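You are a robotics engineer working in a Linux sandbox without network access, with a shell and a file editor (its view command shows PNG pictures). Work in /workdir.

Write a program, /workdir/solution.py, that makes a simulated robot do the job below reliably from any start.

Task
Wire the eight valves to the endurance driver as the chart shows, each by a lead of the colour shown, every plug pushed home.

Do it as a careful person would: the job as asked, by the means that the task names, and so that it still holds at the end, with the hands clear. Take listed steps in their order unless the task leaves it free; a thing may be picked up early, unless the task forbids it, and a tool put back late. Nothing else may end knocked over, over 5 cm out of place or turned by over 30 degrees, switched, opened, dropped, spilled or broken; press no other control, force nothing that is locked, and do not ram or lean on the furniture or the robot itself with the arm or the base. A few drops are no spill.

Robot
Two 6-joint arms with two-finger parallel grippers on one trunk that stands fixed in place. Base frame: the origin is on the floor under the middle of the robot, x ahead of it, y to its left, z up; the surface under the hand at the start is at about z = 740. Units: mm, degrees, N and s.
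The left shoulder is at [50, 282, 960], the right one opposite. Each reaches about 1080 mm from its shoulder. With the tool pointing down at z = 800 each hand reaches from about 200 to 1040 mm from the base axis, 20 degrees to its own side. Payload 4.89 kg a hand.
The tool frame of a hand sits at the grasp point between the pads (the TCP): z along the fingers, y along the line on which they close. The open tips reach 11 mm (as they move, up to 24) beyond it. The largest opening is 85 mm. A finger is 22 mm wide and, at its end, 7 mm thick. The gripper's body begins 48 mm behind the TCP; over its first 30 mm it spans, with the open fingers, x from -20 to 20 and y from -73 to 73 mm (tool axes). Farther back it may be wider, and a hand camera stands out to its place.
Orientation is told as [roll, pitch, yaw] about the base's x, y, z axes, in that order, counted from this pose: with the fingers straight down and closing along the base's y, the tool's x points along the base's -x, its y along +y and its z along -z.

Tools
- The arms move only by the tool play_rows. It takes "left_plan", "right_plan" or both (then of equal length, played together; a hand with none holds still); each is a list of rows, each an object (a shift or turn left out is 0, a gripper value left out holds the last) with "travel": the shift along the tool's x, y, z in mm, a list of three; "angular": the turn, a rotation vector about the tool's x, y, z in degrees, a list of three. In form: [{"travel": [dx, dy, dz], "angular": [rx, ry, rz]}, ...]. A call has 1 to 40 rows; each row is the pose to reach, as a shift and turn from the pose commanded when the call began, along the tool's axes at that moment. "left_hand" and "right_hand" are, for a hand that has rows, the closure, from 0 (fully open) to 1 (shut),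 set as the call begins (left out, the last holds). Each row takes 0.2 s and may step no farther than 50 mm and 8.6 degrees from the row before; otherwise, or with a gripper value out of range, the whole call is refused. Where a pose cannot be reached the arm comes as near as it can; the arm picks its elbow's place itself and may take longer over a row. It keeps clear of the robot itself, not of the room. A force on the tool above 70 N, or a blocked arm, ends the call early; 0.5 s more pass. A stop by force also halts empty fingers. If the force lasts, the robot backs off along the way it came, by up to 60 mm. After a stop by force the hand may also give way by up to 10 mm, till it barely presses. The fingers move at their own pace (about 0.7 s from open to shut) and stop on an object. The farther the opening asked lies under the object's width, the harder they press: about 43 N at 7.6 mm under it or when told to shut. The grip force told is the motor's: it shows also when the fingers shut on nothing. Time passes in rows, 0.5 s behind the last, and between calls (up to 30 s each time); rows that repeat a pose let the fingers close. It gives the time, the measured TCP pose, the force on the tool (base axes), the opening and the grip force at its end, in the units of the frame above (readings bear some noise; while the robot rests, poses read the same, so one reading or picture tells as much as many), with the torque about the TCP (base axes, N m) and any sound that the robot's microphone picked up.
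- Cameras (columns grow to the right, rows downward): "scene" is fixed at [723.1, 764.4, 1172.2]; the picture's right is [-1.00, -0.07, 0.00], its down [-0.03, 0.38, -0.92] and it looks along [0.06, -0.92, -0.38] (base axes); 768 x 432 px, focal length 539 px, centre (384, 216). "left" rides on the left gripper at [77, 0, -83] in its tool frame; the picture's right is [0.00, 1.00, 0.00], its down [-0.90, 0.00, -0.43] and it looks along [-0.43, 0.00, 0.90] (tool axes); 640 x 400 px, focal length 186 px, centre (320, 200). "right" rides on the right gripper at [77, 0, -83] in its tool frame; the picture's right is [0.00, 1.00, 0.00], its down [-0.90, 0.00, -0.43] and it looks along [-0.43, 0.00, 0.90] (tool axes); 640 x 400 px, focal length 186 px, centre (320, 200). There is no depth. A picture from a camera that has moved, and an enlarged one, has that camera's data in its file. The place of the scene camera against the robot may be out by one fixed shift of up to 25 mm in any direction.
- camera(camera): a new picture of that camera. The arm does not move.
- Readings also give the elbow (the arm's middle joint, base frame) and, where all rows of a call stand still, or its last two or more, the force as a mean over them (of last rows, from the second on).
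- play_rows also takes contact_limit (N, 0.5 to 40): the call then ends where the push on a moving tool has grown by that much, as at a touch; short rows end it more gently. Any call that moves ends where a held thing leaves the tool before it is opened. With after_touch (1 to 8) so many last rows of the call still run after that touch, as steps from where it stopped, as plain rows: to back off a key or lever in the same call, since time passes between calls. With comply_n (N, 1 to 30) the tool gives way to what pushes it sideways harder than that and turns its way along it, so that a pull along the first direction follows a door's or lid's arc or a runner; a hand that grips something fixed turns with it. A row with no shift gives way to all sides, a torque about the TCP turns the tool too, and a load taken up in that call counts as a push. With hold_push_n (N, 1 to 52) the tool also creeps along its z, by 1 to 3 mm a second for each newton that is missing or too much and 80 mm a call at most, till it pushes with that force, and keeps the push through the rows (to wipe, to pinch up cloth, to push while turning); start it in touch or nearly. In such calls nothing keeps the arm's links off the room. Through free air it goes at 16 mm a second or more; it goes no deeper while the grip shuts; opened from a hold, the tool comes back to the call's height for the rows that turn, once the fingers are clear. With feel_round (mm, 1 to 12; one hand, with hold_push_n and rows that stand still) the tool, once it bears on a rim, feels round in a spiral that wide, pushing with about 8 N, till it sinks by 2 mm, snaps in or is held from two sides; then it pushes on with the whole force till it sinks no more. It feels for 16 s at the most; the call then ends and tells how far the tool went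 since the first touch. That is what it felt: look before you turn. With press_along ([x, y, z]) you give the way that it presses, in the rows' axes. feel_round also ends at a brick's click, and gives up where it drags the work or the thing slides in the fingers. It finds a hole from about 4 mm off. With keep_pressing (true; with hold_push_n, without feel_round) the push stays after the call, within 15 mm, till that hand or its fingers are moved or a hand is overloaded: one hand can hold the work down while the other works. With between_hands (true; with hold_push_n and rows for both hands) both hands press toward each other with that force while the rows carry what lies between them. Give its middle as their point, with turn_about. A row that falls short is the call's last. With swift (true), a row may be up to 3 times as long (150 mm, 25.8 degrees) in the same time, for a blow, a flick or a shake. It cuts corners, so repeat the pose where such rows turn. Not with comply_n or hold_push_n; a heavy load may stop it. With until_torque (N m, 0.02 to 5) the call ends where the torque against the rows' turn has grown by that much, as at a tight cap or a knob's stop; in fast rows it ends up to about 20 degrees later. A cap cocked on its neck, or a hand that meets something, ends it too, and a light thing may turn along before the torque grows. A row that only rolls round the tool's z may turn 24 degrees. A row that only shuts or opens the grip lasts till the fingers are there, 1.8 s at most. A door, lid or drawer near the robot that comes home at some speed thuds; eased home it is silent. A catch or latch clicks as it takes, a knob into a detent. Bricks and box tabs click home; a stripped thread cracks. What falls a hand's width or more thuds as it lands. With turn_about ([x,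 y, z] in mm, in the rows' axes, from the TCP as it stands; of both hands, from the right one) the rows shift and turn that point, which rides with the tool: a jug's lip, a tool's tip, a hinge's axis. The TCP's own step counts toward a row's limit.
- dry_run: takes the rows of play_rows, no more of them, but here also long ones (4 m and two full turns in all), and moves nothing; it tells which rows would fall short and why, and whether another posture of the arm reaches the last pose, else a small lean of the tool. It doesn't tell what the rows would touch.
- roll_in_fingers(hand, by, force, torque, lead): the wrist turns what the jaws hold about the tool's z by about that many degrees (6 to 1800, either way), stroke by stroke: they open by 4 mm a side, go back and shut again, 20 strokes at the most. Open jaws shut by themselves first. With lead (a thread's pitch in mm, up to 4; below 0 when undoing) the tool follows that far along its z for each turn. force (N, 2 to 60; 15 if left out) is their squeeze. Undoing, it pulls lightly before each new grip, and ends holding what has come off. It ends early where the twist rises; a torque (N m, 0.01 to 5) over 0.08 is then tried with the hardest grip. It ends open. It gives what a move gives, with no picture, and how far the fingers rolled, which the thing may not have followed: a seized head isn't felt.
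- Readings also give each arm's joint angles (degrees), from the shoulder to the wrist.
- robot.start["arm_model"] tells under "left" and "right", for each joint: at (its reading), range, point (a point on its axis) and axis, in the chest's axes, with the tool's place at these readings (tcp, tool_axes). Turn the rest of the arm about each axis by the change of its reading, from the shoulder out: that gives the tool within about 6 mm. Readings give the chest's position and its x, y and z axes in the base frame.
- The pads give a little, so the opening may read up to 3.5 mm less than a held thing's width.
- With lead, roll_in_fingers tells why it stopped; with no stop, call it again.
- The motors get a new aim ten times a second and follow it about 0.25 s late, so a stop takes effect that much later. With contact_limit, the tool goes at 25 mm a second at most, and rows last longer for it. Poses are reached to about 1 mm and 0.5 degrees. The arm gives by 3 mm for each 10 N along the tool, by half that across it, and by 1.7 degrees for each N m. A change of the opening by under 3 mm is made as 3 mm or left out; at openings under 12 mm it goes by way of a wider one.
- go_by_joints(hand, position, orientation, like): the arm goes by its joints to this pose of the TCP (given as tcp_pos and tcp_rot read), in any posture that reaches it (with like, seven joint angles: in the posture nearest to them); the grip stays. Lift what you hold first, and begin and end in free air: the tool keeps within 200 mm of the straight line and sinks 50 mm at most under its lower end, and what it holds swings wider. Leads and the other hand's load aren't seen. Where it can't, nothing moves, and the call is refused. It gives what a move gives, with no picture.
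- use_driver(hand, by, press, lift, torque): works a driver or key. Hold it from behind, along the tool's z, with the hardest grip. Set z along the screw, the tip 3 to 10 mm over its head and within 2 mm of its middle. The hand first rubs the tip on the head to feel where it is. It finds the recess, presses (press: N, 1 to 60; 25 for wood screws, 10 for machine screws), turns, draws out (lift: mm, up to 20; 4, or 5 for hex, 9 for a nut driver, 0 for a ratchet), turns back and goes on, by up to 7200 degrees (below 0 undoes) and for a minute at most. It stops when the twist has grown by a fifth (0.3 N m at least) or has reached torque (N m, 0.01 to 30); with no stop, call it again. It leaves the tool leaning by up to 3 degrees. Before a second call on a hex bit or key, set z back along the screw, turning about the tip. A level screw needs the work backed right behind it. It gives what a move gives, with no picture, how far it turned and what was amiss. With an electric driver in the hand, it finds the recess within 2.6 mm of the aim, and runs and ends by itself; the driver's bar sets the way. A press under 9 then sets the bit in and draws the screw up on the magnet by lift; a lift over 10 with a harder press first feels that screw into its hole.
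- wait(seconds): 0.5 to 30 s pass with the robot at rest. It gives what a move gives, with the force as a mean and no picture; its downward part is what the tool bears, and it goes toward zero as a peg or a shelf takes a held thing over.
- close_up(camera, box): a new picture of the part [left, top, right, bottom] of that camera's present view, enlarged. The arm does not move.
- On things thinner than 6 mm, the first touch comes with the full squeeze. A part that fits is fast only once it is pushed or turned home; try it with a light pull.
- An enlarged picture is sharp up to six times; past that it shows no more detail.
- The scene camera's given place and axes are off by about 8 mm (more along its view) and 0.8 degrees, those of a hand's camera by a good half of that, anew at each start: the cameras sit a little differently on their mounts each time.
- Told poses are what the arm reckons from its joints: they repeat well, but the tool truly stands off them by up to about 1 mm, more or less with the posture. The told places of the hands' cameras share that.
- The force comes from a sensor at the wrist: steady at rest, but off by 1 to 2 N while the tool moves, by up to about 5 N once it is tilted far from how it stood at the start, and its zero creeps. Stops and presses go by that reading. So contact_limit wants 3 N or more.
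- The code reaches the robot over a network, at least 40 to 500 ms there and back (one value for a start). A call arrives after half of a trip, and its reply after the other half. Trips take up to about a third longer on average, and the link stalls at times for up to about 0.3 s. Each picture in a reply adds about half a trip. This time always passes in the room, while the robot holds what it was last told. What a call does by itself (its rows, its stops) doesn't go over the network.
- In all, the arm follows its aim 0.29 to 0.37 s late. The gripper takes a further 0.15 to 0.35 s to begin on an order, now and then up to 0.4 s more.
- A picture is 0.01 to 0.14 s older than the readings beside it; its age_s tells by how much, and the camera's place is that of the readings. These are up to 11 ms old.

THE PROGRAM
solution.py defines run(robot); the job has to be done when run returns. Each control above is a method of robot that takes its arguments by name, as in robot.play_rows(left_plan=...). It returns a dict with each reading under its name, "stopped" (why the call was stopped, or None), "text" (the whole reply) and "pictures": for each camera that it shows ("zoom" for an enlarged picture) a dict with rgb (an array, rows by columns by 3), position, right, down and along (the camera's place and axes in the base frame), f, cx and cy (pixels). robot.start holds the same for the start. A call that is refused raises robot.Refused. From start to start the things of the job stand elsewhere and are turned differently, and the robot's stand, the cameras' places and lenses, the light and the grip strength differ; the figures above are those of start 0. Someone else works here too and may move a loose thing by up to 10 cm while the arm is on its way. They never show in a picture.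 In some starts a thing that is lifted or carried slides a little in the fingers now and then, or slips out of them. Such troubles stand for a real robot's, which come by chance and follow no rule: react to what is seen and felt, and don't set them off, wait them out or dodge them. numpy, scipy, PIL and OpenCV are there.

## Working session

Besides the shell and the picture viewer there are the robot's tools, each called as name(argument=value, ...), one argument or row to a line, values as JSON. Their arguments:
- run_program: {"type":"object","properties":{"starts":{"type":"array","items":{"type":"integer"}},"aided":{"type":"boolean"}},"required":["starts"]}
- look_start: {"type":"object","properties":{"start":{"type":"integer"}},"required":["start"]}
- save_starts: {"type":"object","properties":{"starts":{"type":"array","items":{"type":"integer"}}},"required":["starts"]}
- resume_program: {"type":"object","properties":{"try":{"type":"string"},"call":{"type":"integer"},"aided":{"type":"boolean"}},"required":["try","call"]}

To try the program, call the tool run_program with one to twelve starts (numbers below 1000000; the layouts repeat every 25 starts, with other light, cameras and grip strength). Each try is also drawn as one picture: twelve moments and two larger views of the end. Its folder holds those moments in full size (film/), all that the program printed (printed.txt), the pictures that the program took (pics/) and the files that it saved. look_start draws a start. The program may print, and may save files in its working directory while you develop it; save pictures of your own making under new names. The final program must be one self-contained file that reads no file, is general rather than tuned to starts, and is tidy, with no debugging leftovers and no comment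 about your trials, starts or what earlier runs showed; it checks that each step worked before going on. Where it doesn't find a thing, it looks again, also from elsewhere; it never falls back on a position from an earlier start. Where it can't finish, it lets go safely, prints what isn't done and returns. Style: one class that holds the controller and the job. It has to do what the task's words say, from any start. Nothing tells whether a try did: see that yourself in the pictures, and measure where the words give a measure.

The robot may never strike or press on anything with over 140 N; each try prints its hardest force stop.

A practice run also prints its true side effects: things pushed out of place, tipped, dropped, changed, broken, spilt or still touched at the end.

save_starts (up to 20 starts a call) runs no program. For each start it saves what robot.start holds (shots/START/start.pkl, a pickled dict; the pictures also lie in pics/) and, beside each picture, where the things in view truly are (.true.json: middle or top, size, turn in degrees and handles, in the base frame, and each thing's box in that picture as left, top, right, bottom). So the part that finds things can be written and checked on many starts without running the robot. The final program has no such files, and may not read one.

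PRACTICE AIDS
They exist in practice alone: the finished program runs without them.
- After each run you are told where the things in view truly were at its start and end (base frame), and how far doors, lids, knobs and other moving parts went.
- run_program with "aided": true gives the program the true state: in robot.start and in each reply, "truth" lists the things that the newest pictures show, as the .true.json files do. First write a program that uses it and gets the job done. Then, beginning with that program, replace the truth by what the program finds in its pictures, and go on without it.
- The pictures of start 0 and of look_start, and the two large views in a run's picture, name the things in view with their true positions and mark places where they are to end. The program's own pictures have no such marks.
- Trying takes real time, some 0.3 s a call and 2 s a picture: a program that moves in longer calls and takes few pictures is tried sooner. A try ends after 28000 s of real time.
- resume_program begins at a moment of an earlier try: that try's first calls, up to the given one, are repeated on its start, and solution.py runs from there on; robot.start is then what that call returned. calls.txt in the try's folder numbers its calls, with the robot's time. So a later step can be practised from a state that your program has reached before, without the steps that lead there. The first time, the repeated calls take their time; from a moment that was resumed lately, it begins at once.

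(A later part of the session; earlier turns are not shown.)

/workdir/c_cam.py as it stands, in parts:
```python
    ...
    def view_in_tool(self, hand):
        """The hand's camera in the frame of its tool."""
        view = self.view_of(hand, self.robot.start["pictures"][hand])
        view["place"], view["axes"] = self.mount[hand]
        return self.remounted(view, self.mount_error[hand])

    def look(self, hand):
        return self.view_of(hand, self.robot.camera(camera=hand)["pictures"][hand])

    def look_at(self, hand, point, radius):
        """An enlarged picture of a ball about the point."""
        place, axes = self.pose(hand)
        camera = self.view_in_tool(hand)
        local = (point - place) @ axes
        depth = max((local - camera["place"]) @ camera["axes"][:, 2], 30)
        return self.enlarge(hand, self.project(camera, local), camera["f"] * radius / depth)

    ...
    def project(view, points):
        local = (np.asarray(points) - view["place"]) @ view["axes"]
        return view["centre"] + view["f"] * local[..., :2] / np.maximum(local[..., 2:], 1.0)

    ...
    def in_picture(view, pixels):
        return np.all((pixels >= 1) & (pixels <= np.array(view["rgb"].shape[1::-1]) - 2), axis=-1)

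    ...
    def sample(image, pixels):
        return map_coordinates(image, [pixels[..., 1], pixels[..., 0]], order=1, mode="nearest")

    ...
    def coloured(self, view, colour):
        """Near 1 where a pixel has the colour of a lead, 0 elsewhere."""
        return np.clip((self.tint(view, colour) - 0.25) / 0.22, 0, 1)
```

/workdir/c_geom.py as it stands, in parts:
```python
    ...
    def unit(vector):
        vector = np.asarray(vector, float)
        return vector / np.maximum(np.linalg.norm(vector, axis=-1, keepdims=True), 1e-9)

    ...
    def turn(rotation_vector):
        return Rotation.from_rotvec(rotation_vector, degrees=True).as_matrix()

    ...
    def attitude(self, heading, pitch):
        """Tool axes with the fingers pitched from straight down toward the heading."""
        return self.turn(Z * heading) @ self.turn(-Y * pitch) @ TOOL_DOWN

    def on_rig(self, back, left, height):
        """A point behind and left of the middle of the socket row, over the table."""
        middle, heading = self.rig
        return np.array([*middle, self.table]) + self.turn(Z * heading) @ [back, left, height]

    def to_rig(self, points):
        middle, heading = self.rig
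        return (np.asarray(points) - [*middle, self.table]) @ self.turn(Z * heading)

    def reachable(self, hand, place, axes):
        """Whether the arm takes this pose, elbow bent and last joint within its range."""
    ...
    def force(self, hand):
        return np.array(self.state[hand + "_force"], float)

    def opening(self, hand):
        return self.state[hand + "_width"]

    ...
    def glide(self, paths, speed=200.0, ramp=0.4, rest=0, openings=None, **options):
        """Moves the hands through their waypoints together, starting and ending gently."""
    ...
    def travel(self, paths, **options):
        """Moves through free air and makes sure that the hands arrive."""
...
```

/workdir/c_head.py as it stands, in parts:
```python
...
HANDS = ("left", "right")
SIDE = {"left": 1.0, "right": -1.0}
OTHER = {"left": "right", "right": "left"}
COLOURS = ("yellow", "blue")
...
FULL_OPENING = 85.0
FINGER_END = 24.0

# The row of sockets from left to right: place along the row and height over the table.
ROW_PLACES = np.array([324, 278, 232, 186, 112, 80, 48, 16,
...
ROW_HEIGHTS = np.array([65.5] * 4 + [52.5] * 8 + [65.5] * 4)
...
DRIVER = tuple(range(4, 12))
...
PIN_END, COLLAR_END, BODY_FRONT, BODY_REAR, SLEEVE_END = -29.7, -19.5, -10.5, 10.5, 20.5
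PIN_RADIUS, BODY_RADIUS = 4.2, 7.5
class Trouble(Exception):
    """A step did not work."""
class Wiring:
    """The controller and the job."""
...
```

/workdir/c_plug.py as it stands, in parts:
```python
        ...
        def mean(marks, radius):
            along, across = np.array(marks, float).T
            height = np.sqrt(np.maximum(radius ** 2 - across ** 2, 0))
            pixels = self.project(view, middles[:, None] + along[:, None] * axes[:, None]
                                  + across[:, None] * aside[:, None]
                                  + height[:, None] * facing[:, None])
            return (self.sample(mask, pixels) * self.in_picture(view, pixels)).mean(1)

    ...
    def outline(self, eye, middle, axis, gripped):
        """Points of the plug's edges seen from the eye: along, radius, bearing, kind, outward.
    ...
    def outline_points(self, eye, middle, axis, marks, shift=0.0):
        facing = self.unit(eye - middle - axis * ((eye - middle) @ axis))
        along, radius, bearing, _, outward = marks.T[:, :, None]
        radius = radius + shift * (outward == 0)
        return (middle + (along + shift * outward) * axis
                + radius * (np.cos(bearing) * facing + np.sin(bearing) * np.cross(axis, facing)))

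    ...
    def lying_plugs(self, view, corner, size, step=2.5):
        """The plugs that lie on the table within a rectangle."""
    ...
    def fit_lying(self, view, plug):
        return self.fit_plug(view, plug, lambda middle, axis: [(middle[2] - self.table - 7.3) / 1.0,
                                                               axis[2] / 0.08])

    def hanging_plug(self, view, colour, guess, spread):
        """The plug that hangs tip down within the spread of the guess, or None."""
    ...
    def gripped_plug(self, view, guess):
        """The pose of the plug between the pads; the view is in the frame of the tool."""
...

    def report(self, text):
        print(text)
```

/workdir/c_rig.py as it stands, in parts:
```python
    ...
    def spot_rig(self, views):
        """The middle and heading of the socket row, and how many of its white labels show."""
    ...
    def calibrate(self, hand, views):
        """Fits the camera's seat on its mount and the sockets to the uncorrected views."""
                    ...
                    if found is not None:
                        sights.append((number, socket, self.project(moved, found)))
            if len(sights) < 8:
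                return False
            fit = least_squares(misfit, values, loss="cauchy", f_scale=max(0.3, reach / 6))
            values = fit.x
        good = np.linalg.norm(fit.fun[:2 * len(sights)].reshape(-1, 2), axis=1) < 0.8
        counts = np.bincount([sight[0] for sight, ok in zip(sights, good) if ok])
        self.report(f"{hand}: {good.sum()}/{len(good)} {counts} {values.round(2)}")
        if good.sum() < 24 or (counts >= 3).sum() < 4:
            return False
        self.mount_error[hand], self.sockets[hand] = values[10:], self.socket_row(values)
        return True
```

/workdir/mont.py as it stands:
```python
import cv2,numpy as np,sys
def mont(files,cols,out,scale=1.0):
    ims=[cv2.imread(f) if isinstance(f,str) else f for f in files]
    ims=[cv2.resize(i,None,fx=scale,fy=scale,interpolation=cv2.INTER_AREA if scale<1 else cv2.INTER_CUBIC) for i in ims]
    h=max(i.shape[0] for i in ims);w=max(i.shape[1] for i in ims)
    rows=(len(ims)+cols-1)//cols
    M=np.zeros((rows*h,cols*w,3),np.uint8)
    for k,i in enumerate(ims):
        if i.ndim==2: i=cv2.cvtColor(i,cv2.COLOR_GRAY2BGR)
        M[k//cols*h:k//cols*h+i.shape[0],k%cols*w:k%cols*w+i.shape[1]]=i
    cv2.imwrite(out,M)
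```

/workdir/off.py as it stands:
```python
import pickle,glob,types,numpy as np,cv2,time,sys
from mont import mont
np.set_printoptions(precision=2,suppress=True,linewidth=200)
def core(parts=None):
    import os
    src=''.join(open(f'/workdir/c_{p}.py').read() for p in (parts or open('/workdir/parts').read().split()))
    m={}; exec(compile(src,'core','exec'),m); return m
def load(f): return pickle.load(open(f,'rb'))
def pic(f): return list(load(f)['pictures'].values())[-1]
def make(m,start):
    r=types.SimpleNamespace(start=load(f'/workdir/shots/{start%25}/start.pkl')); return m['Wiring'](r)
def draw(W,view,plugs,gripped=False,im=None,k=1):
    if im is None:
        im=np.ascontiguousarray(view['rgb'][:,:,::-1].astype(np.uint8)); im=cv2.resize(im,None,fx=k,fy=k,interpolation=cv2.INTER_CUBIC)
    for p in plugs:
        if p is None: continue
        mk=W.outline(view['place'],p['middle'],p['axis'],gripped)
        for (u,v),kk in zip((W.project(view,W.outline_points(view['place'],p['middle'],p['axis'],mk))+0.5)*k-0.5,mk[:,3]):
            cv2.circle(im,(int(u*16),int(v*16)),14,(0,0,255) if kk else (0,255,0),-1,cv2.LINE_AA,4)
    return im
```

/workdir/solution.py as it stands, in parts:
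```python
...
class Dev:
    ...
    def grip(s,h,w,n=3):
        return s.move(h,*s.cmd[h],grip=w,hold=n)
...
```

```bash
cd /workdir; cat > c_setup.py <<'E'
    # Getting ready

    def both(self, back, aside, height, heading, pitch):
        """Mirrored poses for the two hands, placed on the rig."""
        return {hand: [(self.on_rig(back, SIDE[hand] * aside, height),
                        self.attitude(self.rig[1] + SIDE[hand] * heading, pitch))]
                for hand in HANDS}

    def find_rig(self):
        for ahead, height in ((740, 300), (660, 360), (820, 260)):
            self.travel({hand: [(np.array([ahead, SIDE[hand] * 180, self.table + height]),
                                 self.attitude(0, 0))] for hand in HANDS},
                        openings=dict.fromkeys(HANDS, 0))
            count, middle, heading = self.spot_rig([self.look(hand) for hand in HANDS])
            self.note(f"rig {count:.1f} {middle} {heading}")
            if count > 12:
                self.rig = middle, heading
                return
        raise Trouble("the driver and the valves are not in sight")

    def measure_sockets(self):
        views = {hand: [] for hand in HANDS}
        for poses in (((40, 170, 160, 45, -10), (80, 160, 160, 0, -15), (40, 240, 160, -45, -10),
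                       (20, 190, 160, 0, 35), (-10, 110, 170, 0, 55)),
                      ((40, 130, 200, 20, 0), (30, 230, 190, -20, 10), (20, 270, 150, 0, 25))):
            for pose in poses:
                self.travel(self.both(*pose), rest=1)
                for hand in HANDS:
                    if hand not in self.sockets:
                        views[hand].append(self.look(hand))
            if all([hand in self.sockets or self.calibrate(hand, views[hand]) for hand in HANDS]):
                break
        else:
            raise Trouble("the sockets cannot be measured")
        row = np.mean(list(self.sockets.values()), 0)
        along = row[0] - row[-1]
        self.table = np.mean(row[:, 2] - ROW_HEIGHTS)
        self.rig = row[:, :2].mean(0), np.degrees(np.arctan2(-along[0], along[1]))

E
cat > c_job.py <<'E'
    # Picking a lead

    def parked(self, hand):
        return self.on_rig(30, SIDE[hand] * 330, 370), self.attitude(0, 20)

    def survey(self):
        """The plugs on the table and the places of everything coloured there."""
        self.travel(self.both(150, 230, 320, 0, 10), openings=dict.fromkeys(HANDS, 0))
        plugs, spots = [], []
        for hand in HANDS:
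            view = self.look_at(hand, self.on_rig(230, SIDE[hand] * 240, 0), 215)
            corner = self.on_rig(55, min(0, SIDE[hand] * 520) - 0, 0)[:2]
            plugs += [self.fit_lying(view, plug) for plug in self.lying_plugs(view, corner, [330, 520])]
            spots.append(self.coloured_spots(view, corner, [330, 520]))
            self.show(view, plugs)
        plugs.sort(key=lambda plug: -plug["score"])
        plugs = [plug for number, plug in enumerate(plugs)
                 if all(np.linalg.norm(plug["middle"] - better["middle"]) > 17 or better["colour"] != plug["colour"]
                        for better in plugs[:number]) and plug["score"] > 0.72]
        return plugs, np.concatenate(spots)

    def coloured_spots(self, view, corner, size):
        grid = np.mgrid[0:size[0]:1.5, 0:size[1]:1.5].reshape(2, -1).T + corner
        points = np.column_stack([grid, np.full(len(grid), self.table + 3)])
        pixels = self.project(view, points)
        paint = np.maximum(*[self.sample(self.coloured(view, colour), pixels) for colour in COLOURS])
        return points[(paint > 0.5) & self.in_picture(view, pixels)]

    def room_beside(self, plug, plugs, spots):
        """The free width on each side of the plug's body."""
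        lengths = np.linspace(PIN_END, BODY_REAR, 12)[:, None]
        along = self.unit(plug["axis"] * [1, 1, 0])
        across = np.cross(Z, along)
        others = [other["middle"] + lengths * other["axis"] + way * across * BODY_RADIUS
                  for other in plugs for way in (-1, 1)
                  if np.linalg.norm(other["middle"] - plug["middle"]) > 8]
        offsets = np.concatenate([spots, *others]) - plug["middle"]
        own = np.arange(len(offsets)) < len(spots)
        sideways = offsets @ across
        near = (np.abs(offsets @ along) < 14) & ~(own & (np.abs(sideways) < BODY_RADIUS + 5))
        return [np.min(way * sideways[near & (way * sideways > 0)], initial=60) - BODY_RADIUS
                for way in (-1, 1)]

    def pick_pose(self, hand, plug):
        """The most upright pose that takes a lying plug, or None."""
        heading = (np.degrees(np.arctan2(plug["axis"][1], plug["axis"][0])) + 90) % 180 - 90
        near = self.to_rig(plug["middle"])[0] < 140
        for pitch in ((-15, -10, -5, 0, 5) if near else (0, 5, 10, 15, 20, 25)):
            axes = self.attitude(heading, pitch)
            lift = 1.5 + 11 * abs(np.sin(np.radians(pitch)))
            place = np.array([*plug["middle"][:2], self.table + 7.0])
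            place = place + axes[:, 2] * ((7 - lift) / -axes[2, 2] - FINGER_END)
            if all(self.reachable(hand, place + Z * up, axes) for up in (0, 70)):
                return place, axes, heading, pitch
        return None

    def choose(self, colours):
        plugs, spots = self.survey()
        options = []
        for plug in plugs:
            room = min(self.room_beside(plug, plugs, spots))
            for hand in HANDS:
                pose = self.pick_pose(hand, plug)
                if pose and plug["colour"] in colours:
                    cost = (3 * max(0, 18 - room) + 0.3 * abs(pose[3]) + 0.1 * abs(pose[2])
                            + 0.05 * self.to_rig(plug["middle"])[0] - 0.02 * SIDE[hand] * plug["middle"][1])
                    options.append((cost, hand, plug, room))
        self.note(f"{len(plugs)} plugs")
        if not options:
            raise Trouble("no lead within reach")
        best = min(options, key=lambda option: option[0])
        self.note(f"choose {best}")
        return best[1:3]

    def pick(self, hand, plug):
        other = OTHER[hand]
        place, axes, heading, pitch = self.pick_pose(hand, plug)
        above = np.array([*place[:2], self.table + 260])
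        away = self.on_rig(30, SIDE[other] * max(330, 330 - SIDE[hand] * self.to_rig(place)[1]), 370)
        self.travel({hand: [(above, self.attitude(heading, pitch + 15)), (place + Z * 60, axes)],
                     other: [(away, self.attitude(0, 20))]}, openings={hand: 40}, rest=1)
        view = self.look_at(hand, plug["middle"], 55)
        plugs = [self.fit_lying(view, found)
                 for found in self.lying_plugs(view, plug["middle"][:2] - 20, [40, 40], 1.5)
                 if found["colour"] == plug["colour"]]
        self.show(view, plugs)
        plug = max(plugs, key=lambda found: found["fit"])
        self.note(f"refined {plug}")
        place, axes, heading, pitch = self.pick_pose(hand, plug)
        self.travel({hand: [(place + Z * 22, axes)]}, openings={hand: 26})
        self.glide({hand: [(place, axes)]}, speed=40, contact_limit=10)
        self.grip(hand, 0)
        self.held[hand] = {"colour": plug["colour"], "middle": (plug["middle"] - place) @ axes,
                           "axis": plug["axis"] @ axes}
        self.travel({hand: [(place + Z * 100, axes),
                            (place + Z * 380, self.attitude(heading, pitch + 45))]}, speed=120)
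        self.snap("lifted")
        self.travel({hand: [self.offering(hand, pitch + 55, 590)]}, speed=120)

    # Handing over

    def offering(self, hand, pitch, height):
        return np.array([self.on_rig(90, 0, 0)[0], SIDE[hand] * 30, self.table + height]), self.attitude(-SIDE[hand] * 25, pitch)

    def hang_guess(self, hand):
        place, axes = self.aim[hand]
        tail = axes @ self.held[hand]["axis"]
        return place + axes @ self.held[hand]["middle"] + 80 * self.unit(tail * [1, 1, 0]) - Z * (330 - 60 * tail[2])

    def holding_pose(self, hand, heading, middle, axis, plug):
        """The tool's pose that puts a plug held thus at the middle and along the axis."""
        axes = self.attitude(heading, HOLD_PITCH)
        axes = Rotation.align_vectors([axis], [axes @ plug["axis"]])[0].as_matrix() @ axes
        return middle - axes @ plug["middle"], axes

    def catch(self, hand):
        """Takes the plug that hangs from the other hand."""
        other = OTHER[hand]
        colour, heading = self.held[other]["colour"], -SIDE[hand] * 25
        wanted = {"colour": colour, "middle": np.array([1.0, 0, 15]), "axis": Z @ self.attitude(0, HOLD_PITCH)}
        plug = {"middle": self.hang_guess(other), "axis": Z}
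        self.note(f"guess {plug['middle']} holder {self.aim[other][0]}")
        ahead = self.turn(Z * heading) @ X
        for distance, spread in ((130, 80), (45, 25), (0, 12)):
            place, axes = self.holding_pose(hand, heading, plug["middle"] - distance * ahead,
                                            self.unit(plug["axis"] + Z * distance / 45), wanted)
            self.travel({hand: [(place, axes)]}, openings={hand: 70}, rest=2)
            view = self.look_at(hand, plug["middle"], spread + 30)
            plug = self.hanging_plug(view, colour, plug["middle"], spread)
            self.show(view, [plug])
            self.note(f"hanging {plug}")
            if plug is None:
                raise Trouble("the hanging plug is not in sight")
        self.travel({hand: [self.holding_pose(hand, heading, plug["middle"], plug["axis"], wanted)]}, rest=1)
        self.grip(hand, 0)
        self.held[hand] = wanted
        self.snap("caught")
        self.measure_held(hand)

    def measure_held(self, hand):
        plug = self.held[hand]
        place, axes = self.pose(hand)
        view = self.look_at(hand, place + axes @ (plug["middle"] - 5 * plug["axis"]), 36)
        camera = self.view_in_tool(hand)
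        view.update(place=camera["place"], axes=camera["axes"])
        found = self.gripped_plug(view, plug)
        self.show(view, [found], True)
        self.note(f"held {hand} {found} width {self.opening(hand)}")
        if found is None:
            raise Trouble("the plug is not between the fingers")
        self.held[hand] = found

    def swap(self, lower):
        """Raises the lower hand and lets the other end of the lead hang from it."""
        upper = OTHER[lower]
        high = self.offering(lower, 38, 570)
        pitch = np.degrees(np.arccos(-self.aim[upper][1][2, 2]))
        low = self.aim[lower][0] * [1, 0, 1], self.attitude(-SIDE[upper] * 25, pitch)
        level = (high[0] + low[0]) / 2 * [1, 0, 1]
        self.travel({lower: [(level + Y * SIDE[lower] * 115, high[1]), high],
                     upper: [(level + Y * SIDE[upper] * 115, low[1]), low]}, speed=120)
        self.snap("swapped")
        self.grip(upper, 70)
        del self.held[upper]

    # Plugging in

    def seat_pose(self, hand, socket, height, front=0.0):
        """The pose that holds the plug's collar so high over the socket."""
        heading = self.rig[1] - SIDE[hand] * 15 * (socket in DRIVER)
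        middle = self.sockets[hand][socket] + Z * (height - COLLAR_END) - front * self.turn(Z * self.rig[1]) @ X
        return self.holding_pose(hand, heading, middle, Z, self.held[hand])

    def plug_in(self, hand, socket):
        self.measure_held(hand)
        self.travel({hand: [self.seat_pose(hand, socket, 25), self.seat_pose(hand, socket, 14)]}, speed=60, rest=1)
        self.show(self.look_at(hand, self.sockets[hand][socket] + 15 * Z, 36), [])
        for height in (8, 4, 0, -3, -6, -8):
            self.glide({hand: [self.seat_pose(hand, socket, height)]}, speed=15, ramp=0.2)
            self.note(f"push {height}: off {self.pose(hand)[0] - self.seat_pose(hand, socket, 0)[0]} F {self.force(hand)} {'snap' in self.state['text']}")
            if "snap" in self.state["text"] or self.force(hand)[2] > 30:
                break
        self.glide({hand: [self.seat_pose(hand, socket, 0)]}, speed=15, ramp=0.2)
        self.note(f"relaxed: off {self.pose(hand)[0] - self.seat_pose(hand, socket, 0)[0]} F {self.force(hand)}")
        self.grip(hand, 23)
        self.show(self.look_at(hand, self.sockets[hand][socket] + 15 * Z, 36), [])
        self.travel({hand: [self.seat_pose(hand, socket, 8, 60)]}, speed=80)
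        self.plugged[socket] = self.held.pop(hand)["colour"]

    def connect(self, link):
        channel, valve, _ = link
        first = "left" if valve < channel else "right"
        second = OTHER[first]
        goal = self.sockets[first][valve]
        across = Y * SIDE[first] * 115
        level = np.array([self.on_rig(90, 0, 0)[0], 0, self.table + 380])
        tips = {hand: self.holding_pose(hand, -SIDE[hand] * 12, level + Y * SIDE[hand] * 115, Z, self.held[hand]) for hand in HANDS}
        self.travel({hand: [tips[hand]] for hand in HANDS}, speed=120)
        front = self.seat_pose(first, valve, 25, 70)
        wait = self.holding_pose(second, -SIDE[second] * 15, goal - 70 * X - 2 * across + Z * 70, Z, self.held[second])
        self.travel({first: [(front[0] + Z * 270, front[1]), front], second: [(wait[0] + Z * 245, wait[1]), wait]}, speed=120)
        self.snap("front")
        self.plug_in(first, valve)
        place, axes = self.aim[first]
        self.travel({first: [(place - 40 * X + across + Z * 30, axes), (place - 40 * X + across + Z * 250, axes)]})
        self.travel({second: [self.seat_pose(second, channel, 25, 70)]}, speed=100)
        self.plug_in(second, channel)
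        place, axes = self.aim[second]
        self.travel({second: [(place - 60 * X + Z * 30, axes), (place - 60 * X + Z * 280, axes)]})
        self.snap("done")

    def wire(self, links):
        hand, plug = self.choose({link[2] for link in links})
        link = next(link for link in links if link[2] == plug["colour"])
        self.pick(hand, plug)
        self.catch(OTHER[hand])
        self.swap(OTHER[hand])
        self.catch(hand)
        self.connect(link)
        links.remove(link)
E
python - <<'E'
s=open('/workdir/c_plug.py').read()
s=s.replace('''    def report(self, text):
        print(text)
''','')
open('/workdir/c_plug.py','w').write(s)
s=open('/workdir/c_rig.py').read()
s=s.replace('self.report(','self.note(')
open('/workdir/c_rig.py','w').write(s)
s=open('/workdir/c_head.py').read()
s=s.replace('FINGER_END = 24.0\n','FINGER_END = 24.0\nHOLD_PITCH = 55.0\n')
open('/workdir/c_head.py','w').write(s)
E
echo "head geom cam rig plug setup job" > parts
cat > c_dev.py <<'E'

    # DEV
    def note(self, text):
        print(f"[{self.state['clock']:.0f}] " + text.replace("np.float64", "").replace("array", ""))

    def show(self, view, plugs, gripped=False):
        import pickle
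        self.shown = getattr(self, "shown", 0) + 1
        im = np.ascontiguousarray(view["rgb"][:, :, ::-1].astype(np.uint8))
        for p in plugs:
            if p is None:
                continue
            mk = self.outline(view["place"], p["middle"], p["axis"], gripped)
            for (u, v), kk in zip(self.project(view, self.outline_points(view["place"], p["middle"], p["axis"], mk)), mk[:, 3]):
                cv2.circle(im, (int(u * 16), int(v * 16)), 14, (0, 0, 255) if kk else (0, 255, 0), -1, cv2.LINE_AA, 4)
        cv2.putText(im, f"{self.shown} t{self.state['clock']:.0f}", (5, 18), 0, 0.6, (255, 0, 255), 2)
        cv2.imwrite(f"s{self.shown:03d}.jpg", im)
        pickle.dump(({k: (v.astype(np.uint8) if k == "rgb" else v) for k, v in view.items() if k in ("rgb", "f", "centre", "place", "axes")}, plugs), open(f"s{self.shown:03d}.pkl", "wb"))
        print(f"  shown {self.shown}")

    def snap(self, name):
        self.snapped = getattr(self, "snapped", 0) + 1
        im = self.robot.camera(camera="scene")["pictures"]["scene"]["rgb"][:, :, ::-1].copy()
        cv2.putText(im, f"{name} t{self.state['clock']:.0f}", (5, 18), 0, 0.6, (255, 0, 255), 2)
        cv2.imwrite(f"n{self.snapped:03d}_{name}.jpg", im)
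E
cat > c_run.py <<'E'


def run(robot):
    np.set_printoptions(precision=2, suppress=True, linewidth=200)
    W = Wiring(robot)
    W.find_rig()
    W.measure_sockets()
    links = [(4, 1, "yellow"), (5, 0, "blue"), (6, 3, "blue"), (7, 2, "yellow"), (11, 14, "blue"), (10, 15, "yellow"), (9, 12, "yellow"), (8, 13, "blue")]
    for _ in range(1):
        W.wire(links)
E
cat > mk.sh <<'E'
#!/bin/sh
cd /workdir; for p in $(cat parts) dev ${1:-run}; do cat c_$p.py; done > solution.py; python -c "import solution"
E
chmod +x mk.sh; sed -i "s/(parts or open('\/workdir\/parts').read().split())/(parts or open('\/workdir\/parts').read().split()+['dev'])/" off.py; ./mk.sh
```

```text
(no output)
```

run_program(
  starts=[0,4],
)

```text
start 0: the program crashed; ended at 94 s after 68 calls; force stops 0; side effects: none; picture: runs/008_start0/film.png
truly, at the start (base frame, mm): yellow test lead middle [1026.0, 246.0, 743.0]; yellow plug middle [924.0, 284.0, 747.0], turned -98.0 degrees; yellow plug middle [918.0, 237.0, 747.0], turned -98.0 degrees; blue test lead middle [1008.0, 135.0, 743.0]; blue plug middle [913.0, 186.0, 747.0], turned -105.0 degrees; blue plug middle [901.0, 138.0, 747.0], turned -106.0 degrees; blue test lead middle [933.0, -13.0, 743.0]; blue plug middle [831.0, 20.0, 747.0], turned -95.0 degrees; blue plug middle [827.0, -28.0, 747.0], turned -95.0 degrees; yellow test lead middle [931.0, 101.0, 744.0]; yellow plug middle [825.0, 102.0, 747.0], turned -78.0 degrees; yellow plug middle [830.0, 64.0, 747.0], turned -80.0 degrees; blue test lead middle [933.0, -198.0, 743.0]; blue plug middle [836.0, -151.0, 747.0], turned -103.0 degrees; blue plug middle [825.0, -198.0, 747.0], turned -103.0 degrees; yellow test lead middle [937.0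, -104.0, 743.0]
truly, at the end (base frame, mm): yellow test lead middle [1026.0, 246.0, 743.0]; yellow plug middle [924.0, 284.0, 747.0], turned -98.0 degrees; yellow plug middle [918.0, 237.0, 747.0], turned -98.0 degrees; blue test lead middle [1008.0, 135.0, 743.0]; blue plug middle [913.0, 186.0, 747.0], turned -105.0 degrees; blue plug middle [901.0, 138.0, 747.0], turned -106.0 degrees; blue test lead middle [933.0, -13.0, 743.0]; blue plug middle [831.0, 20.0, 747.0], turned -95.0 degrees; blue plug middle [827.0, -28.0, 747.0], turned -95.0 degrees; yellow test lead middle [931.0, 101.0, 744.0]; yellow plug middle [825.0, 102.0, 747.0], turned -78.0 degrees; yellow plug middle [830.0, 64.0, 747.0], turned -80.0 degrees; blue test lead middle [933.0, -198.0, 743.0]; blue plug middle [836.0, -151.0, 747.0], turned -103.0 degrees; blue plug middle [825.0, -198.0, 747.0], turned -103.0 degrees; yellow test lead middle [937.0, -104.0, 743.0]
14563106796)}
  shown 7
[51] held left {'middle': ([12.13, -0.15,  1.79]), 'axis': ([-0.86,  0.  , -0.51]), 'colour': 'blue', 'score': np.float32(0.99216604), 'fit': (0.8481012658227848)} width 14.3
[58] guess [ 864.27    0.22 1027.33] holder [ 799.22   30.   1310.33]
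  shown 8
[60] hanging {'middle': ([ 828.94,   -0.24, 1014.25]), 'axis': ([0.09, 0.18, 0.98]), 'colour': 'blue', 'score': np.float32(1.0), 'fit': (0.7766990291262136)}
  shown 9
[62] hanging {'middle': ([ 828.03,   -1.39, 1014.12]), 'axis': ([0.1 , 0.19, 0.98]), 'colour': 'blue', 'score': np.float32(1.0), 'fit': (0.8640776699029126)}
  shown 10
[64] hanging {'middle': ([ 828.2 ,   -1.11, 1014.23]), 'axis': ([0.11, 0.19, 0.98]), 'colour': 'blue', 'score': np.float32(1.0), 'fit': (0.8155339805825242)}
  shown 11
[68] held right {'middle': ([ 1.77, -0.65, 15.38]), 'axis': ([-0.86,  0.01, -0.51]), 'colour': 'blue', 'score': np.float32(0.97889984), 'fit': (0.8227848101265823)} width 14.8
  shown 12
[77] held left {'middle': ([11.52, -0.23,  3.35]), 'axis': ([-0.88,  0.  , -0.47]), 'colour': 'blue', 'score': np.float32(0.98429585), 'fit': (0.8734177215189873)} width 14.3
  shown 13
[82] push 8: off [-0.32 -0.2   9.04] F [-1.   0.2  4.4] False
[83] push 4: off [-0.62 -0.3   8.94] F [-1.2  0.4 14. ] False
[84] push 0: off [-0.82 -0.3   8.94] F [-3.7  0.9 23.1] False
[85] push -3: off [-1.02 -0.3   8.64] F [-4.   0.6 29. ] False
[86] push -6: off [-2.32 -0.1   7.94] F [-6.5  0.9 33.6] False
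[87] relaxed: off [-2.12 -0.1   7.84] F [-5.3  0.7 20.4]
  shown 14
Traceback (most recent call last):
  File "solution.py", line 838, in run
    W.wire(links)
    ~~~~~~^^^^^^^
  File "solution.py", line 802, in wire
    self.connect(link)
    ~~~~~~~~~~~~^^^^^^
  File "solution.py", line 788, in connect
    self.travel({first: [(place - 40 * X + across + Z * 30, axes), (place - 40 * X + across + Z * 250, axes)]})
    ~~~~~~~~~~~^^^^^^^^^^^^^^^^^^^^^^^^^^^^^^^^^^^^^^^^^^^^^^^^^^^^^^^^^^^^^^^^^^^^^^^^^^^^^^^^^^^^^^^^^^^^^^^^
  File "solution.py", line 165, in travel
    raise Trouble("the arm was stopped on its way: " + str(self.state["stopped"]))
<run_path>.Trouble: the arm was stopped on its way: stopped in row 10 (right hand): the held thing left the tool; the commanded pose is now the measured one

start 4: the program ran to its end; ended at 134 s after 84 calls; force stops 0; side effects: none; picture: runs/008_start4/film.png
truly, at the start (base frame, mm): yellow test lead middle [965.0, 302.0, 743.0]; yellow plug middle [867.0, 348.0, 747.0], turned -102.0 degrees; yellow plug middle [857.0, 301.0, 747.0], turned -102.0 degrees; blue test lead middle [1003.0, 184.0, 743.0]; blue plug middle [921.0, 254.0, 747.0], turned -118.0 degrees; blue plug middle [899.0, 211.0, 747.0], turned -118.0 degrees; blue test lead middle [973.0, 77.0, 743.0]; blue plug middle [865.0, 76.0, 747.0], turned -77.0 degrees; blue plug middle [876.0, 29.0, 747.0], turned -77.0 degrees; yellow test lead middle [917.0, 198.0, 744.0]; yellow plug middle [812.0, 205.0, 747.0], turned -79.0 degrees; yellow plug middle [821.0, 158.0, 747.0], turned -80.0 degrees; blue test lead middle [966.0, -160.0, 745.0]; blue plug middle [874.0, -104.0, 747.0], turned -107.0 degrees; blue plug middle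 [858.0, -150.0, 747.0], turned -105.0 degrees; yellow test lead middle [900.0, -109.0, 743.0]
truly, at the end (base frame, mm): yellow test lead middle [611.0, 288.0, 754.0]; yellow plug middle [709.0, 287.0, 821.0], turned 109.0 degrees; yellow plug middle [533.0, 296.0, 600.0], turned -47.0 degrees; blue test lead middle [1003.0, 184.0, 743.0]; blue plug middle [921.0, 254.0, 747.0], turned -118.0 degrees; blue plug middle [899.0, 211.0, 747.0], turned -118.0 degrees; blue test lead middle [973.0, 77.0, 743.0]; blue plug middle [865.0, 76.0, 747.0], turned -77.0 degrees; blue plug middle [876.0, 29.0, 747.0], turned -77.0 degrees; yellow test lead middle [917.0, 198.0, 744.0]; yellow plug middle [812.0, 205.0, 747.0], turned -79.0 degrees; yellow plug middle [821.0, 158.0, 747.0], turned -80.0 degrees; blue test lead middle [966.0, -160.0, 745.0]; blue plug middle [874.0, -104.0, 747.0], turned -107.0 degrees; blue plug middle [858.0, -150.0, 747.0], turned -105.0 degrees; yellow test lead middle [900.0, -109.0, 743.0]
5
[53] hanging {'middle': ([ 850.46,   12.1 , 1022.36]), 'axis': ([ 0.13, -0.03,  0.99]), 'colour': 'yellow', 'score': np.float32(1.0), 'fit': (0.8252427184466019)}
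  shown 6
[56] hanging {'middle': ([ 856.29,    2.09, 1022.49]), 'axis': ([ 0.07, -0.  ,  1.  ]), 'colour': 'yellow', 'score': np.float32(1.0), 'fit': (0.8640776699029126)}
  shown 7
[60] held right {'middle': ([-2.07, -0.23, 17.78]), 'axis': ([-0.83,  0.02, -0.56]), 'colour': 'yellow', 'score': np.float32(1.0), 'fit': (0.8481012658227848)} width 14.8
[68] guess [ 881.23   13.24 1024.89] holder [ 799.4   -30.   1310.57]
  shown 8
[70] hanging {'middle': ([ 846.06,    8.03, 1012.99]), 'axis': ([ 0.26, -0.15,  0.95]), 'colour': 'yellow', 'score': np.float32(1.0), 'fit': (0.8349514563106796)}
  shown 9
[73] hanging {'middle': ([ 844.21,    9.63, 1012.69]), 'axis': ([ 0.26, -0.15,  0.95]), 'colour': 'yellow', 'score': np.float32(1.0), 'fit': (0.8543689320388349)}
  shown 10
[76] hanging {'middle': ([ 843.46,   10.1 , 1012.8 ]), 'axis': ([ 0.26, -0.15,  0.95]), 'colour': 'yellow', 'score': np.float32(0.94375), 'fit': (0.8446601941747572)}
  shown 11
[80] held left {'middle': ([ 2.04, -0.24, 14.84]), 'axis': ([-0.82, -0.  , -0.57]), 'colour': 'yellow', 'score': np.float32(1.0), 'fit': (0.8227848101265823)} width 14.8
  shown 12
[90] held left {'middle': ([ 1.69, -0.15, 15.53]), 'axis': ([-0.83,  0.  , -0.56]), 'colour': 'yellow', 'score': np.float32(1.0), 'fit': (0.9493670886075949)} width 14.8
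  shown 13
[96] push 8: off [0.74 0.26 8.84] F [ 0.4 -0.6  3.7] False
[98] push 4: off [0.64 0.16 6.64] F [ 1.  -0.2  6.5] False
[99] push 0: off [0.54 0.16 4.14] F [ 1.3  0.4 10.3] False
[100] push -3: off [0.44 0.26 3.14] F [ 1.4 -0.2 14.8] False
[102] push -6: off [ 0.54  0.26 -0.76] F [-0.4 -0.3 12.4] True
[103] relaxed: off [ 0.84  0.26 -0.66] F [ 2.  -0.4  0.7]
  shown 14
  shown 15
[112] held right {'middle': ([-1.5 , -0.24, 17.6 ]), 'axis': ([-0.86,  0.01, -0.51]), 'colour': 'yellow', 'score': np.float32(1.0), 'fit': (0.8227848101265823)} width 14.4
  shown 16
[118] push 8: off [-0.34 -0.5   9.95] F [ 0.2 -0.2  1.8] False
[119] push 4: off [-0.74 -0.6   9.75] F [-0.3 -0.5  9.3] False
[120] push 0: off [-1.14 -0.6   9.75] F [-3.1 -2.1 16.1] False
[122] push -3: off [-1.34 -0.7   9.55] F [-3.6 -2.3 21.5] False
[123] push -6: off [-1.54 -0.7   9.45] F [-3.6 -2.7 24.9] False
[124] push -8: off [-1.64 -0.8   9.35] F [-3.1 -2.8 28. ] False
[126] relaxed: off [-1.14 -0.6   9.65] F [-1.5 -1.5 16.7]
  shown 17
```

```bash
cd /workdir; cut -c1-230 runs/008_start0/printed.txt | head -24; head -12 runs/008_start4/printed.txt | cut -c1-230; python - <<'E'
from mont import mont
import glob
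mont(sorted(glob.glob('runs/008_start4/n*.jpg'))+sorted(glob.glob('runs/008_start0/n*.jpg'))[1:4],3,'v/a.png',0.8)
mont(sorted(glob.glob('runs/008_start4/s0*.jpg'))[:17]+sorted(glob.glob('runs/008_start0/s0*.jpg'))[-3:],4,'v/b.png',0.75)
E
```

```text
[2] rig 15.3 [708. -44.] 0.5
[16] left: 49/49 [ 9 12 10  9  9] [708.69 -40.35 740.01   0.02   0.13  -0.16   0.09   0.    -0.    -0.     2.74   2.16   0.33  -0.15   0.51  -0.06]
[16] right: 48/48 [ 9 12 12  9  6] [709.7  -40.6  740.35   0.09   0.07   0.21   0.51  -0.03  -0.13   0.61   3.37   2.07  -9.32  -0.     0.26   0.35]
  shown 1
  shown 2
[21] 16 plugs
[21] choose ((3.1614689342987843), 'right', {'middle': ([ 827.09, -398.05,  746.89]), 'axis': ([ 0.99, -0.13,  0.1 ]), 'colour': 'blue', 'score': np.float32(0.9996215), 'fit': (0.912621359223301)}, (31.823705157964334))
  shown 3
[26] refined {'middle': ([ 825.58, -397.63,  747.79]), 'axis': ([ 0.99, -0.15, -0.03]), 'colour': 'blue', 'score': np.float32(1.0), 'fit': (0.9223300970873787)}
[40] guess [ 883.76    9.42 1032.31] holder [ 799.22  -30.   1330.33]
  shown 4
[42] hanging {'middle': ([ 848.  ,   22.9 , 1027.62]), 'axis': ([ 0.12, -0.07,  0.99]), 'colour': 'blue', 'score': np.float32(1.0), 'fit': (0.8252427184466019)}
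  shown 5
[45] hanging {'middle': ([ 853.9 ,   -9.9 , 1024.36]), 'axis': ([0.09, 0.02, 1.  ]), 'colour': 'blue', 'score': np.float32(0.8884531), 'fit': (0.7572815533980582)}
  shown 6
[47] hanging {'middle': ([ 871.57,   -3.82, 1025.06]), 'axis': ([0.03, 0.02, 1.  ]), 'colour': 'blue', 'score': np.float32(0.7285147), 'fit': (0.8349514563106796)}
  shown 7
[51] held left {'middle': ([12.13, -0.15,  1.79]), 'axis': ([-0.86,  0.  , -0.51]), 'colour': 'blue', 'score': np.float32(0.99216604), 'fit': (0.8481012658227848)} width 14.3
[58] guess [ 864.27    0.22 1027.33] holder [ 799.22   30.   1310.33]
  shown 8
[60] hanging {'middle': ([ 828.94,   -0.24, 1014.25]), 'axis': ([0.09, 0.18, 0.98]), 'colour': 'blue', 'score': np.float32(1.0), 'fit': (0.7766990291262136)}
  shown 9
[62] hanging {'middle': ([ 828.03,   -1.39, 1014.12]), 'axis': ([0.1 , 0.19, 0.98]), 'colour': 'blue', 'score': np.float32(1.0), 'fit': (0.8640776699029126)}
  shown 10
[2] rig 16.0 [708.  12.] 0.0
[20] left: 49/49 [ 9 12 12  9  7] [708.73   9.36 740.89  -0.09   0.06   0.05   0.19   0.    -0.    -0.    -0.68   0.3    1.92  -0.08  -0.13   0.  ]
[20] right: 45/46 [ 9 12  8  8  8] [710.04   9.97 740.09  -0.06  -0.     0.    -0.     0.08  -0.06   0.41  -4.06   2.68   5.46   0.22  -0.19   0.07]
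  shown 1
  shown 2
[25] 16 plugs
[25] choose ((2.3834664350205115), 'left', {'middle': ([870.86, 345.09, 748.97]), 'axis': ([ 0.97, -0.21,  0.08]), 'colour': 'yellow', 'score': np.float32(0.96247315), 'fit': (0.6116504854368932)}, (30.55693734646521))
  shown 3
[32] refined {'middle': ([870.43, 346.84, 748.63]), 'axis': ([ 0.98, -0.21, -0.  ]), 'colour': 'yellow', 'score': np.float32(1.0), 'fit': (0.7378640776699029)}
[47] guess [ 884.85   -9.85 1039.69] holder [ 799.4    30.   1330.57]
  shown 4
[50] hanging {'middle': ([ 866.52,   20.82, 1022.93]), 'axis': ([ 0.1 , -0.02,  1.  ]), 'colour': 'yellow', 'score': np.float32(0.95093656), 'fit': (0.8446601941747572)}
```

View /workdir/v/a.png

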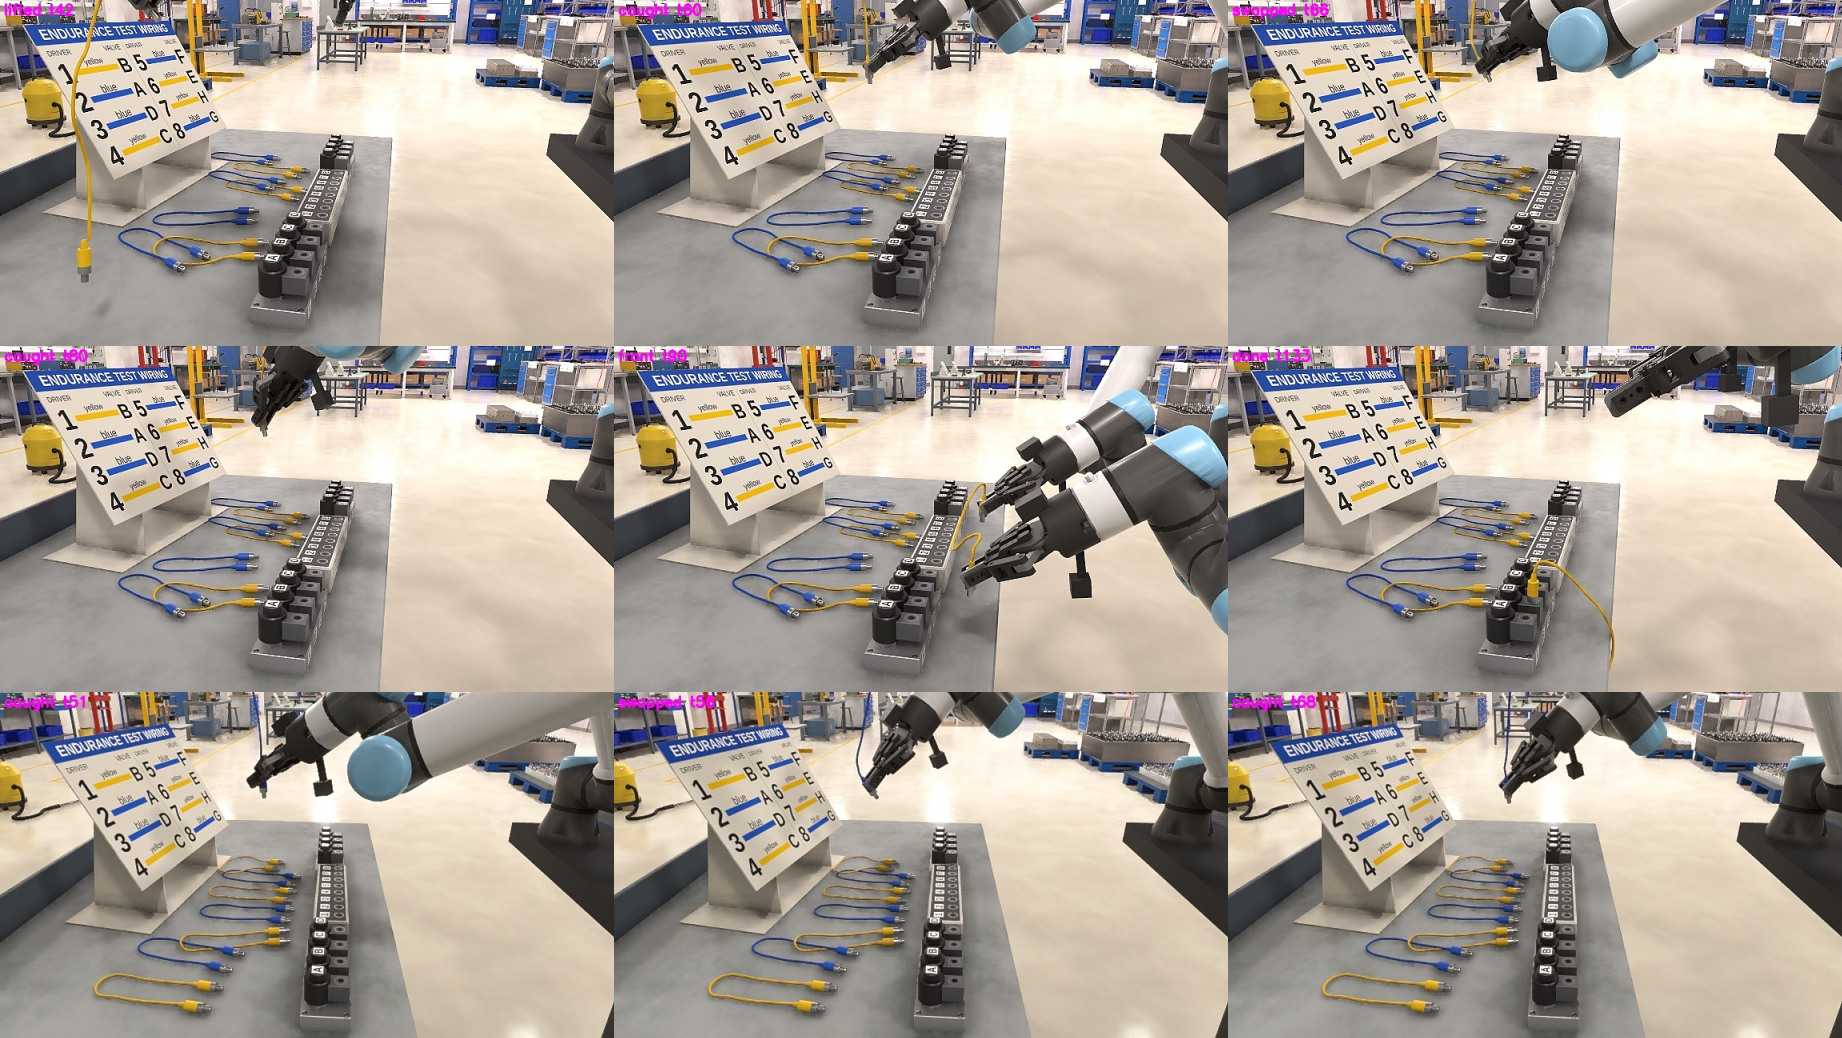

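View /workdir/v/b.png

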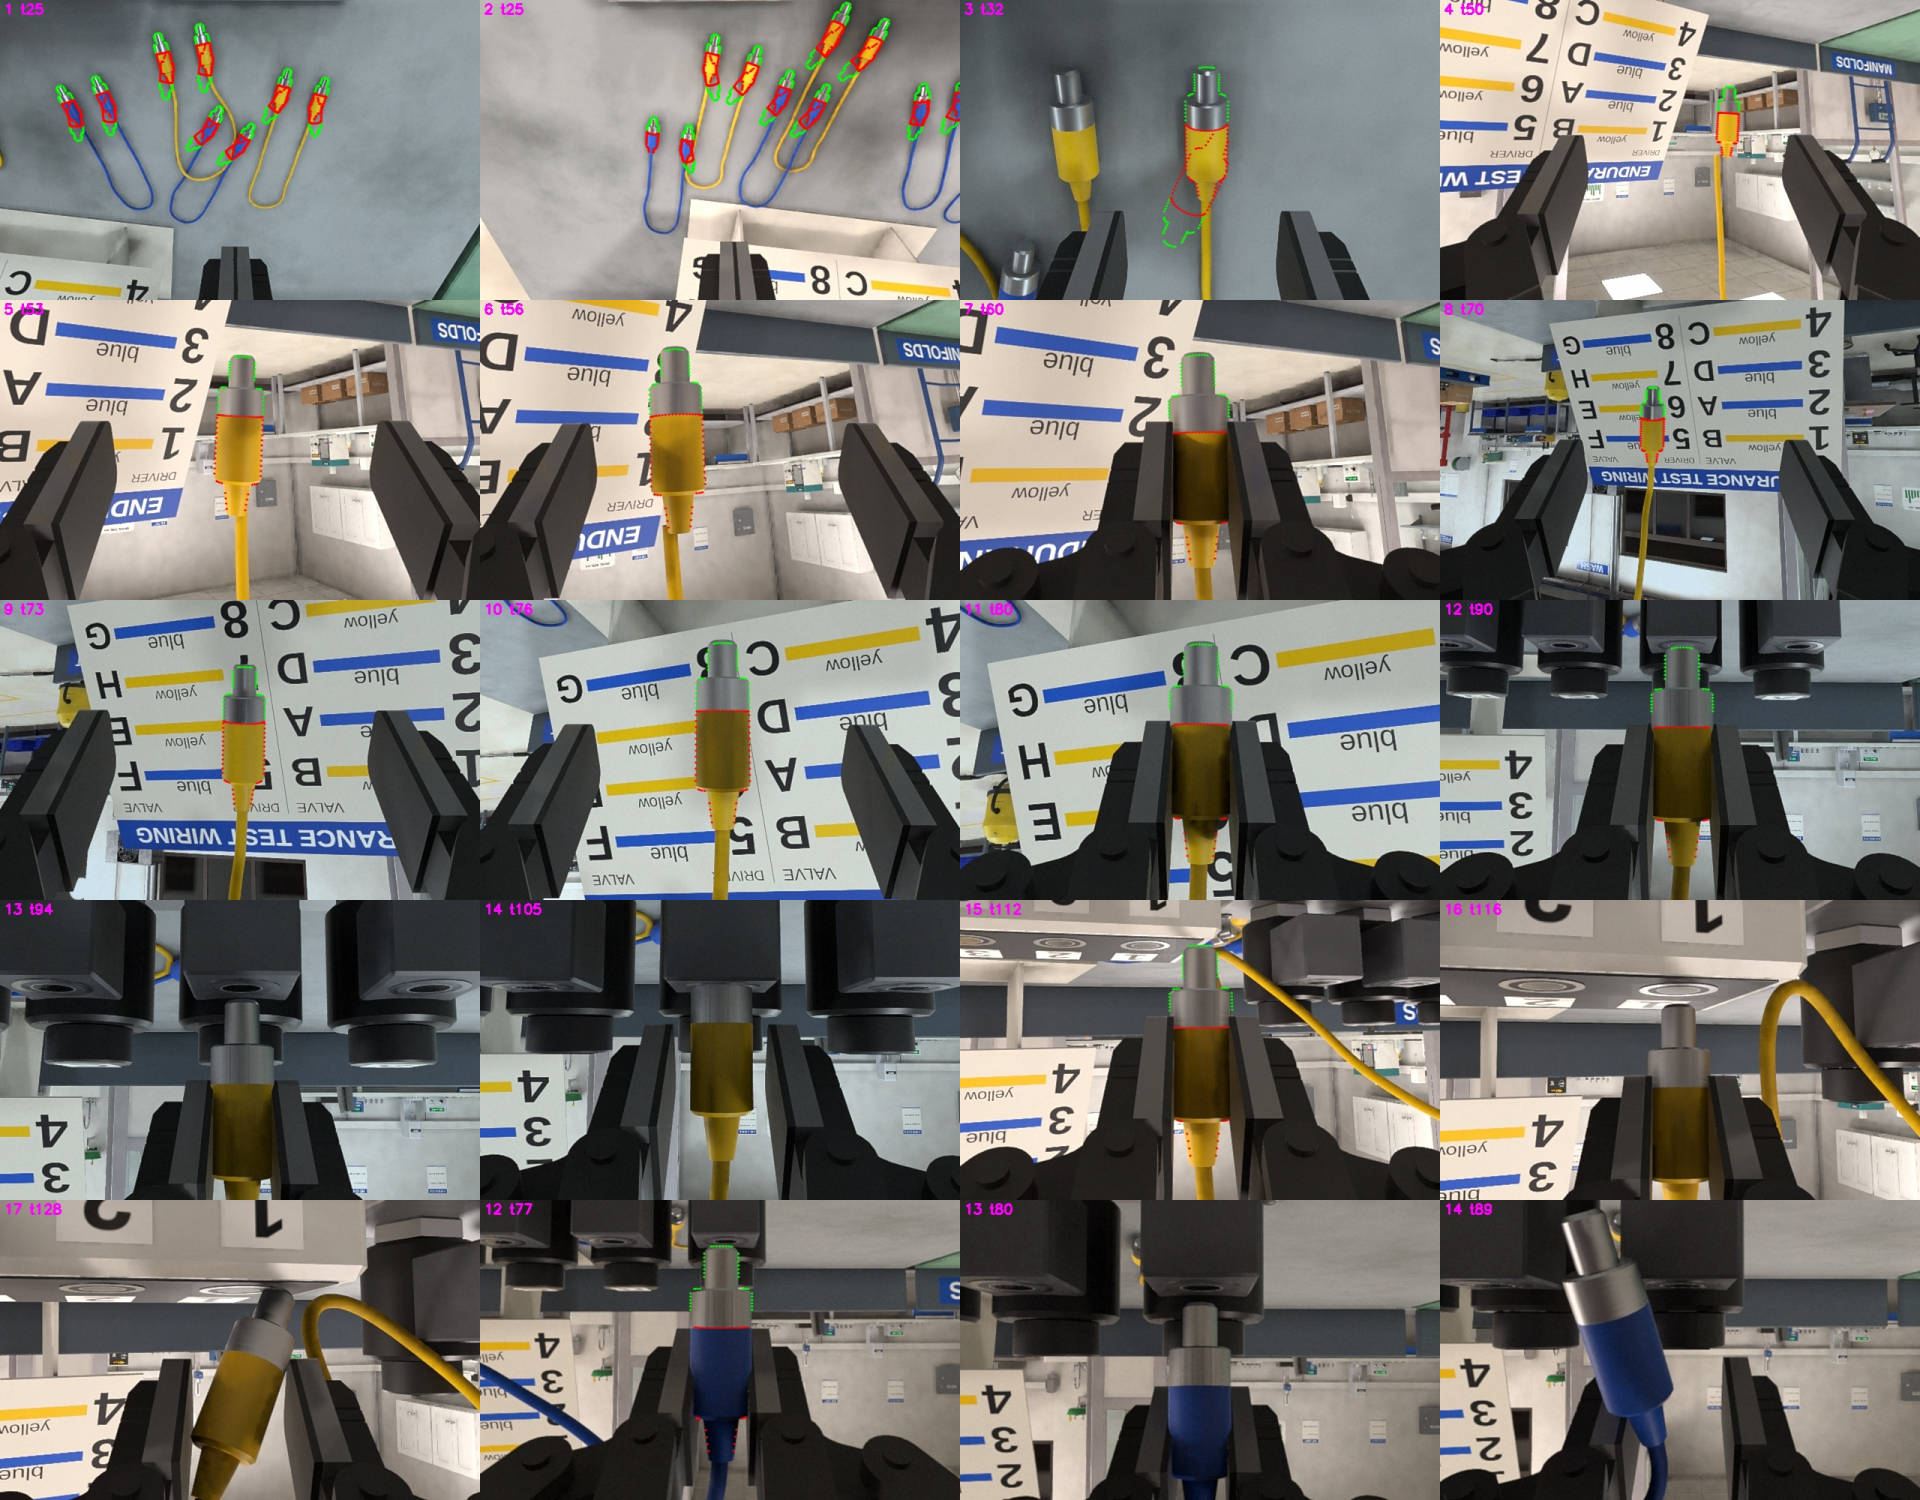

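```bash
cd /workdir; cat > t9.py <<'E'
from off import *
m=core(); W=make(m,4)
ims=[]
for f,g in (('008_start4/s010',0),('008_start4/s015',1),('008_start0/s010',0),('008_start0/s011',1)):
    v,pl=load(f'runs/{f}.pkl'); v['rgb']=v['rgb'].astype(np.float32)
    im=draw(W,v,pl,g,k=3)
    c=W.project(v,pl[0]['middle']-4*pl[0]['axis'])*3
    ims.append(im[:1100,int(c[0])-220:int(c[0])+220])
mont(ims,4,'v/a.png')
E
python t9.py
```

```text
(no output)
```

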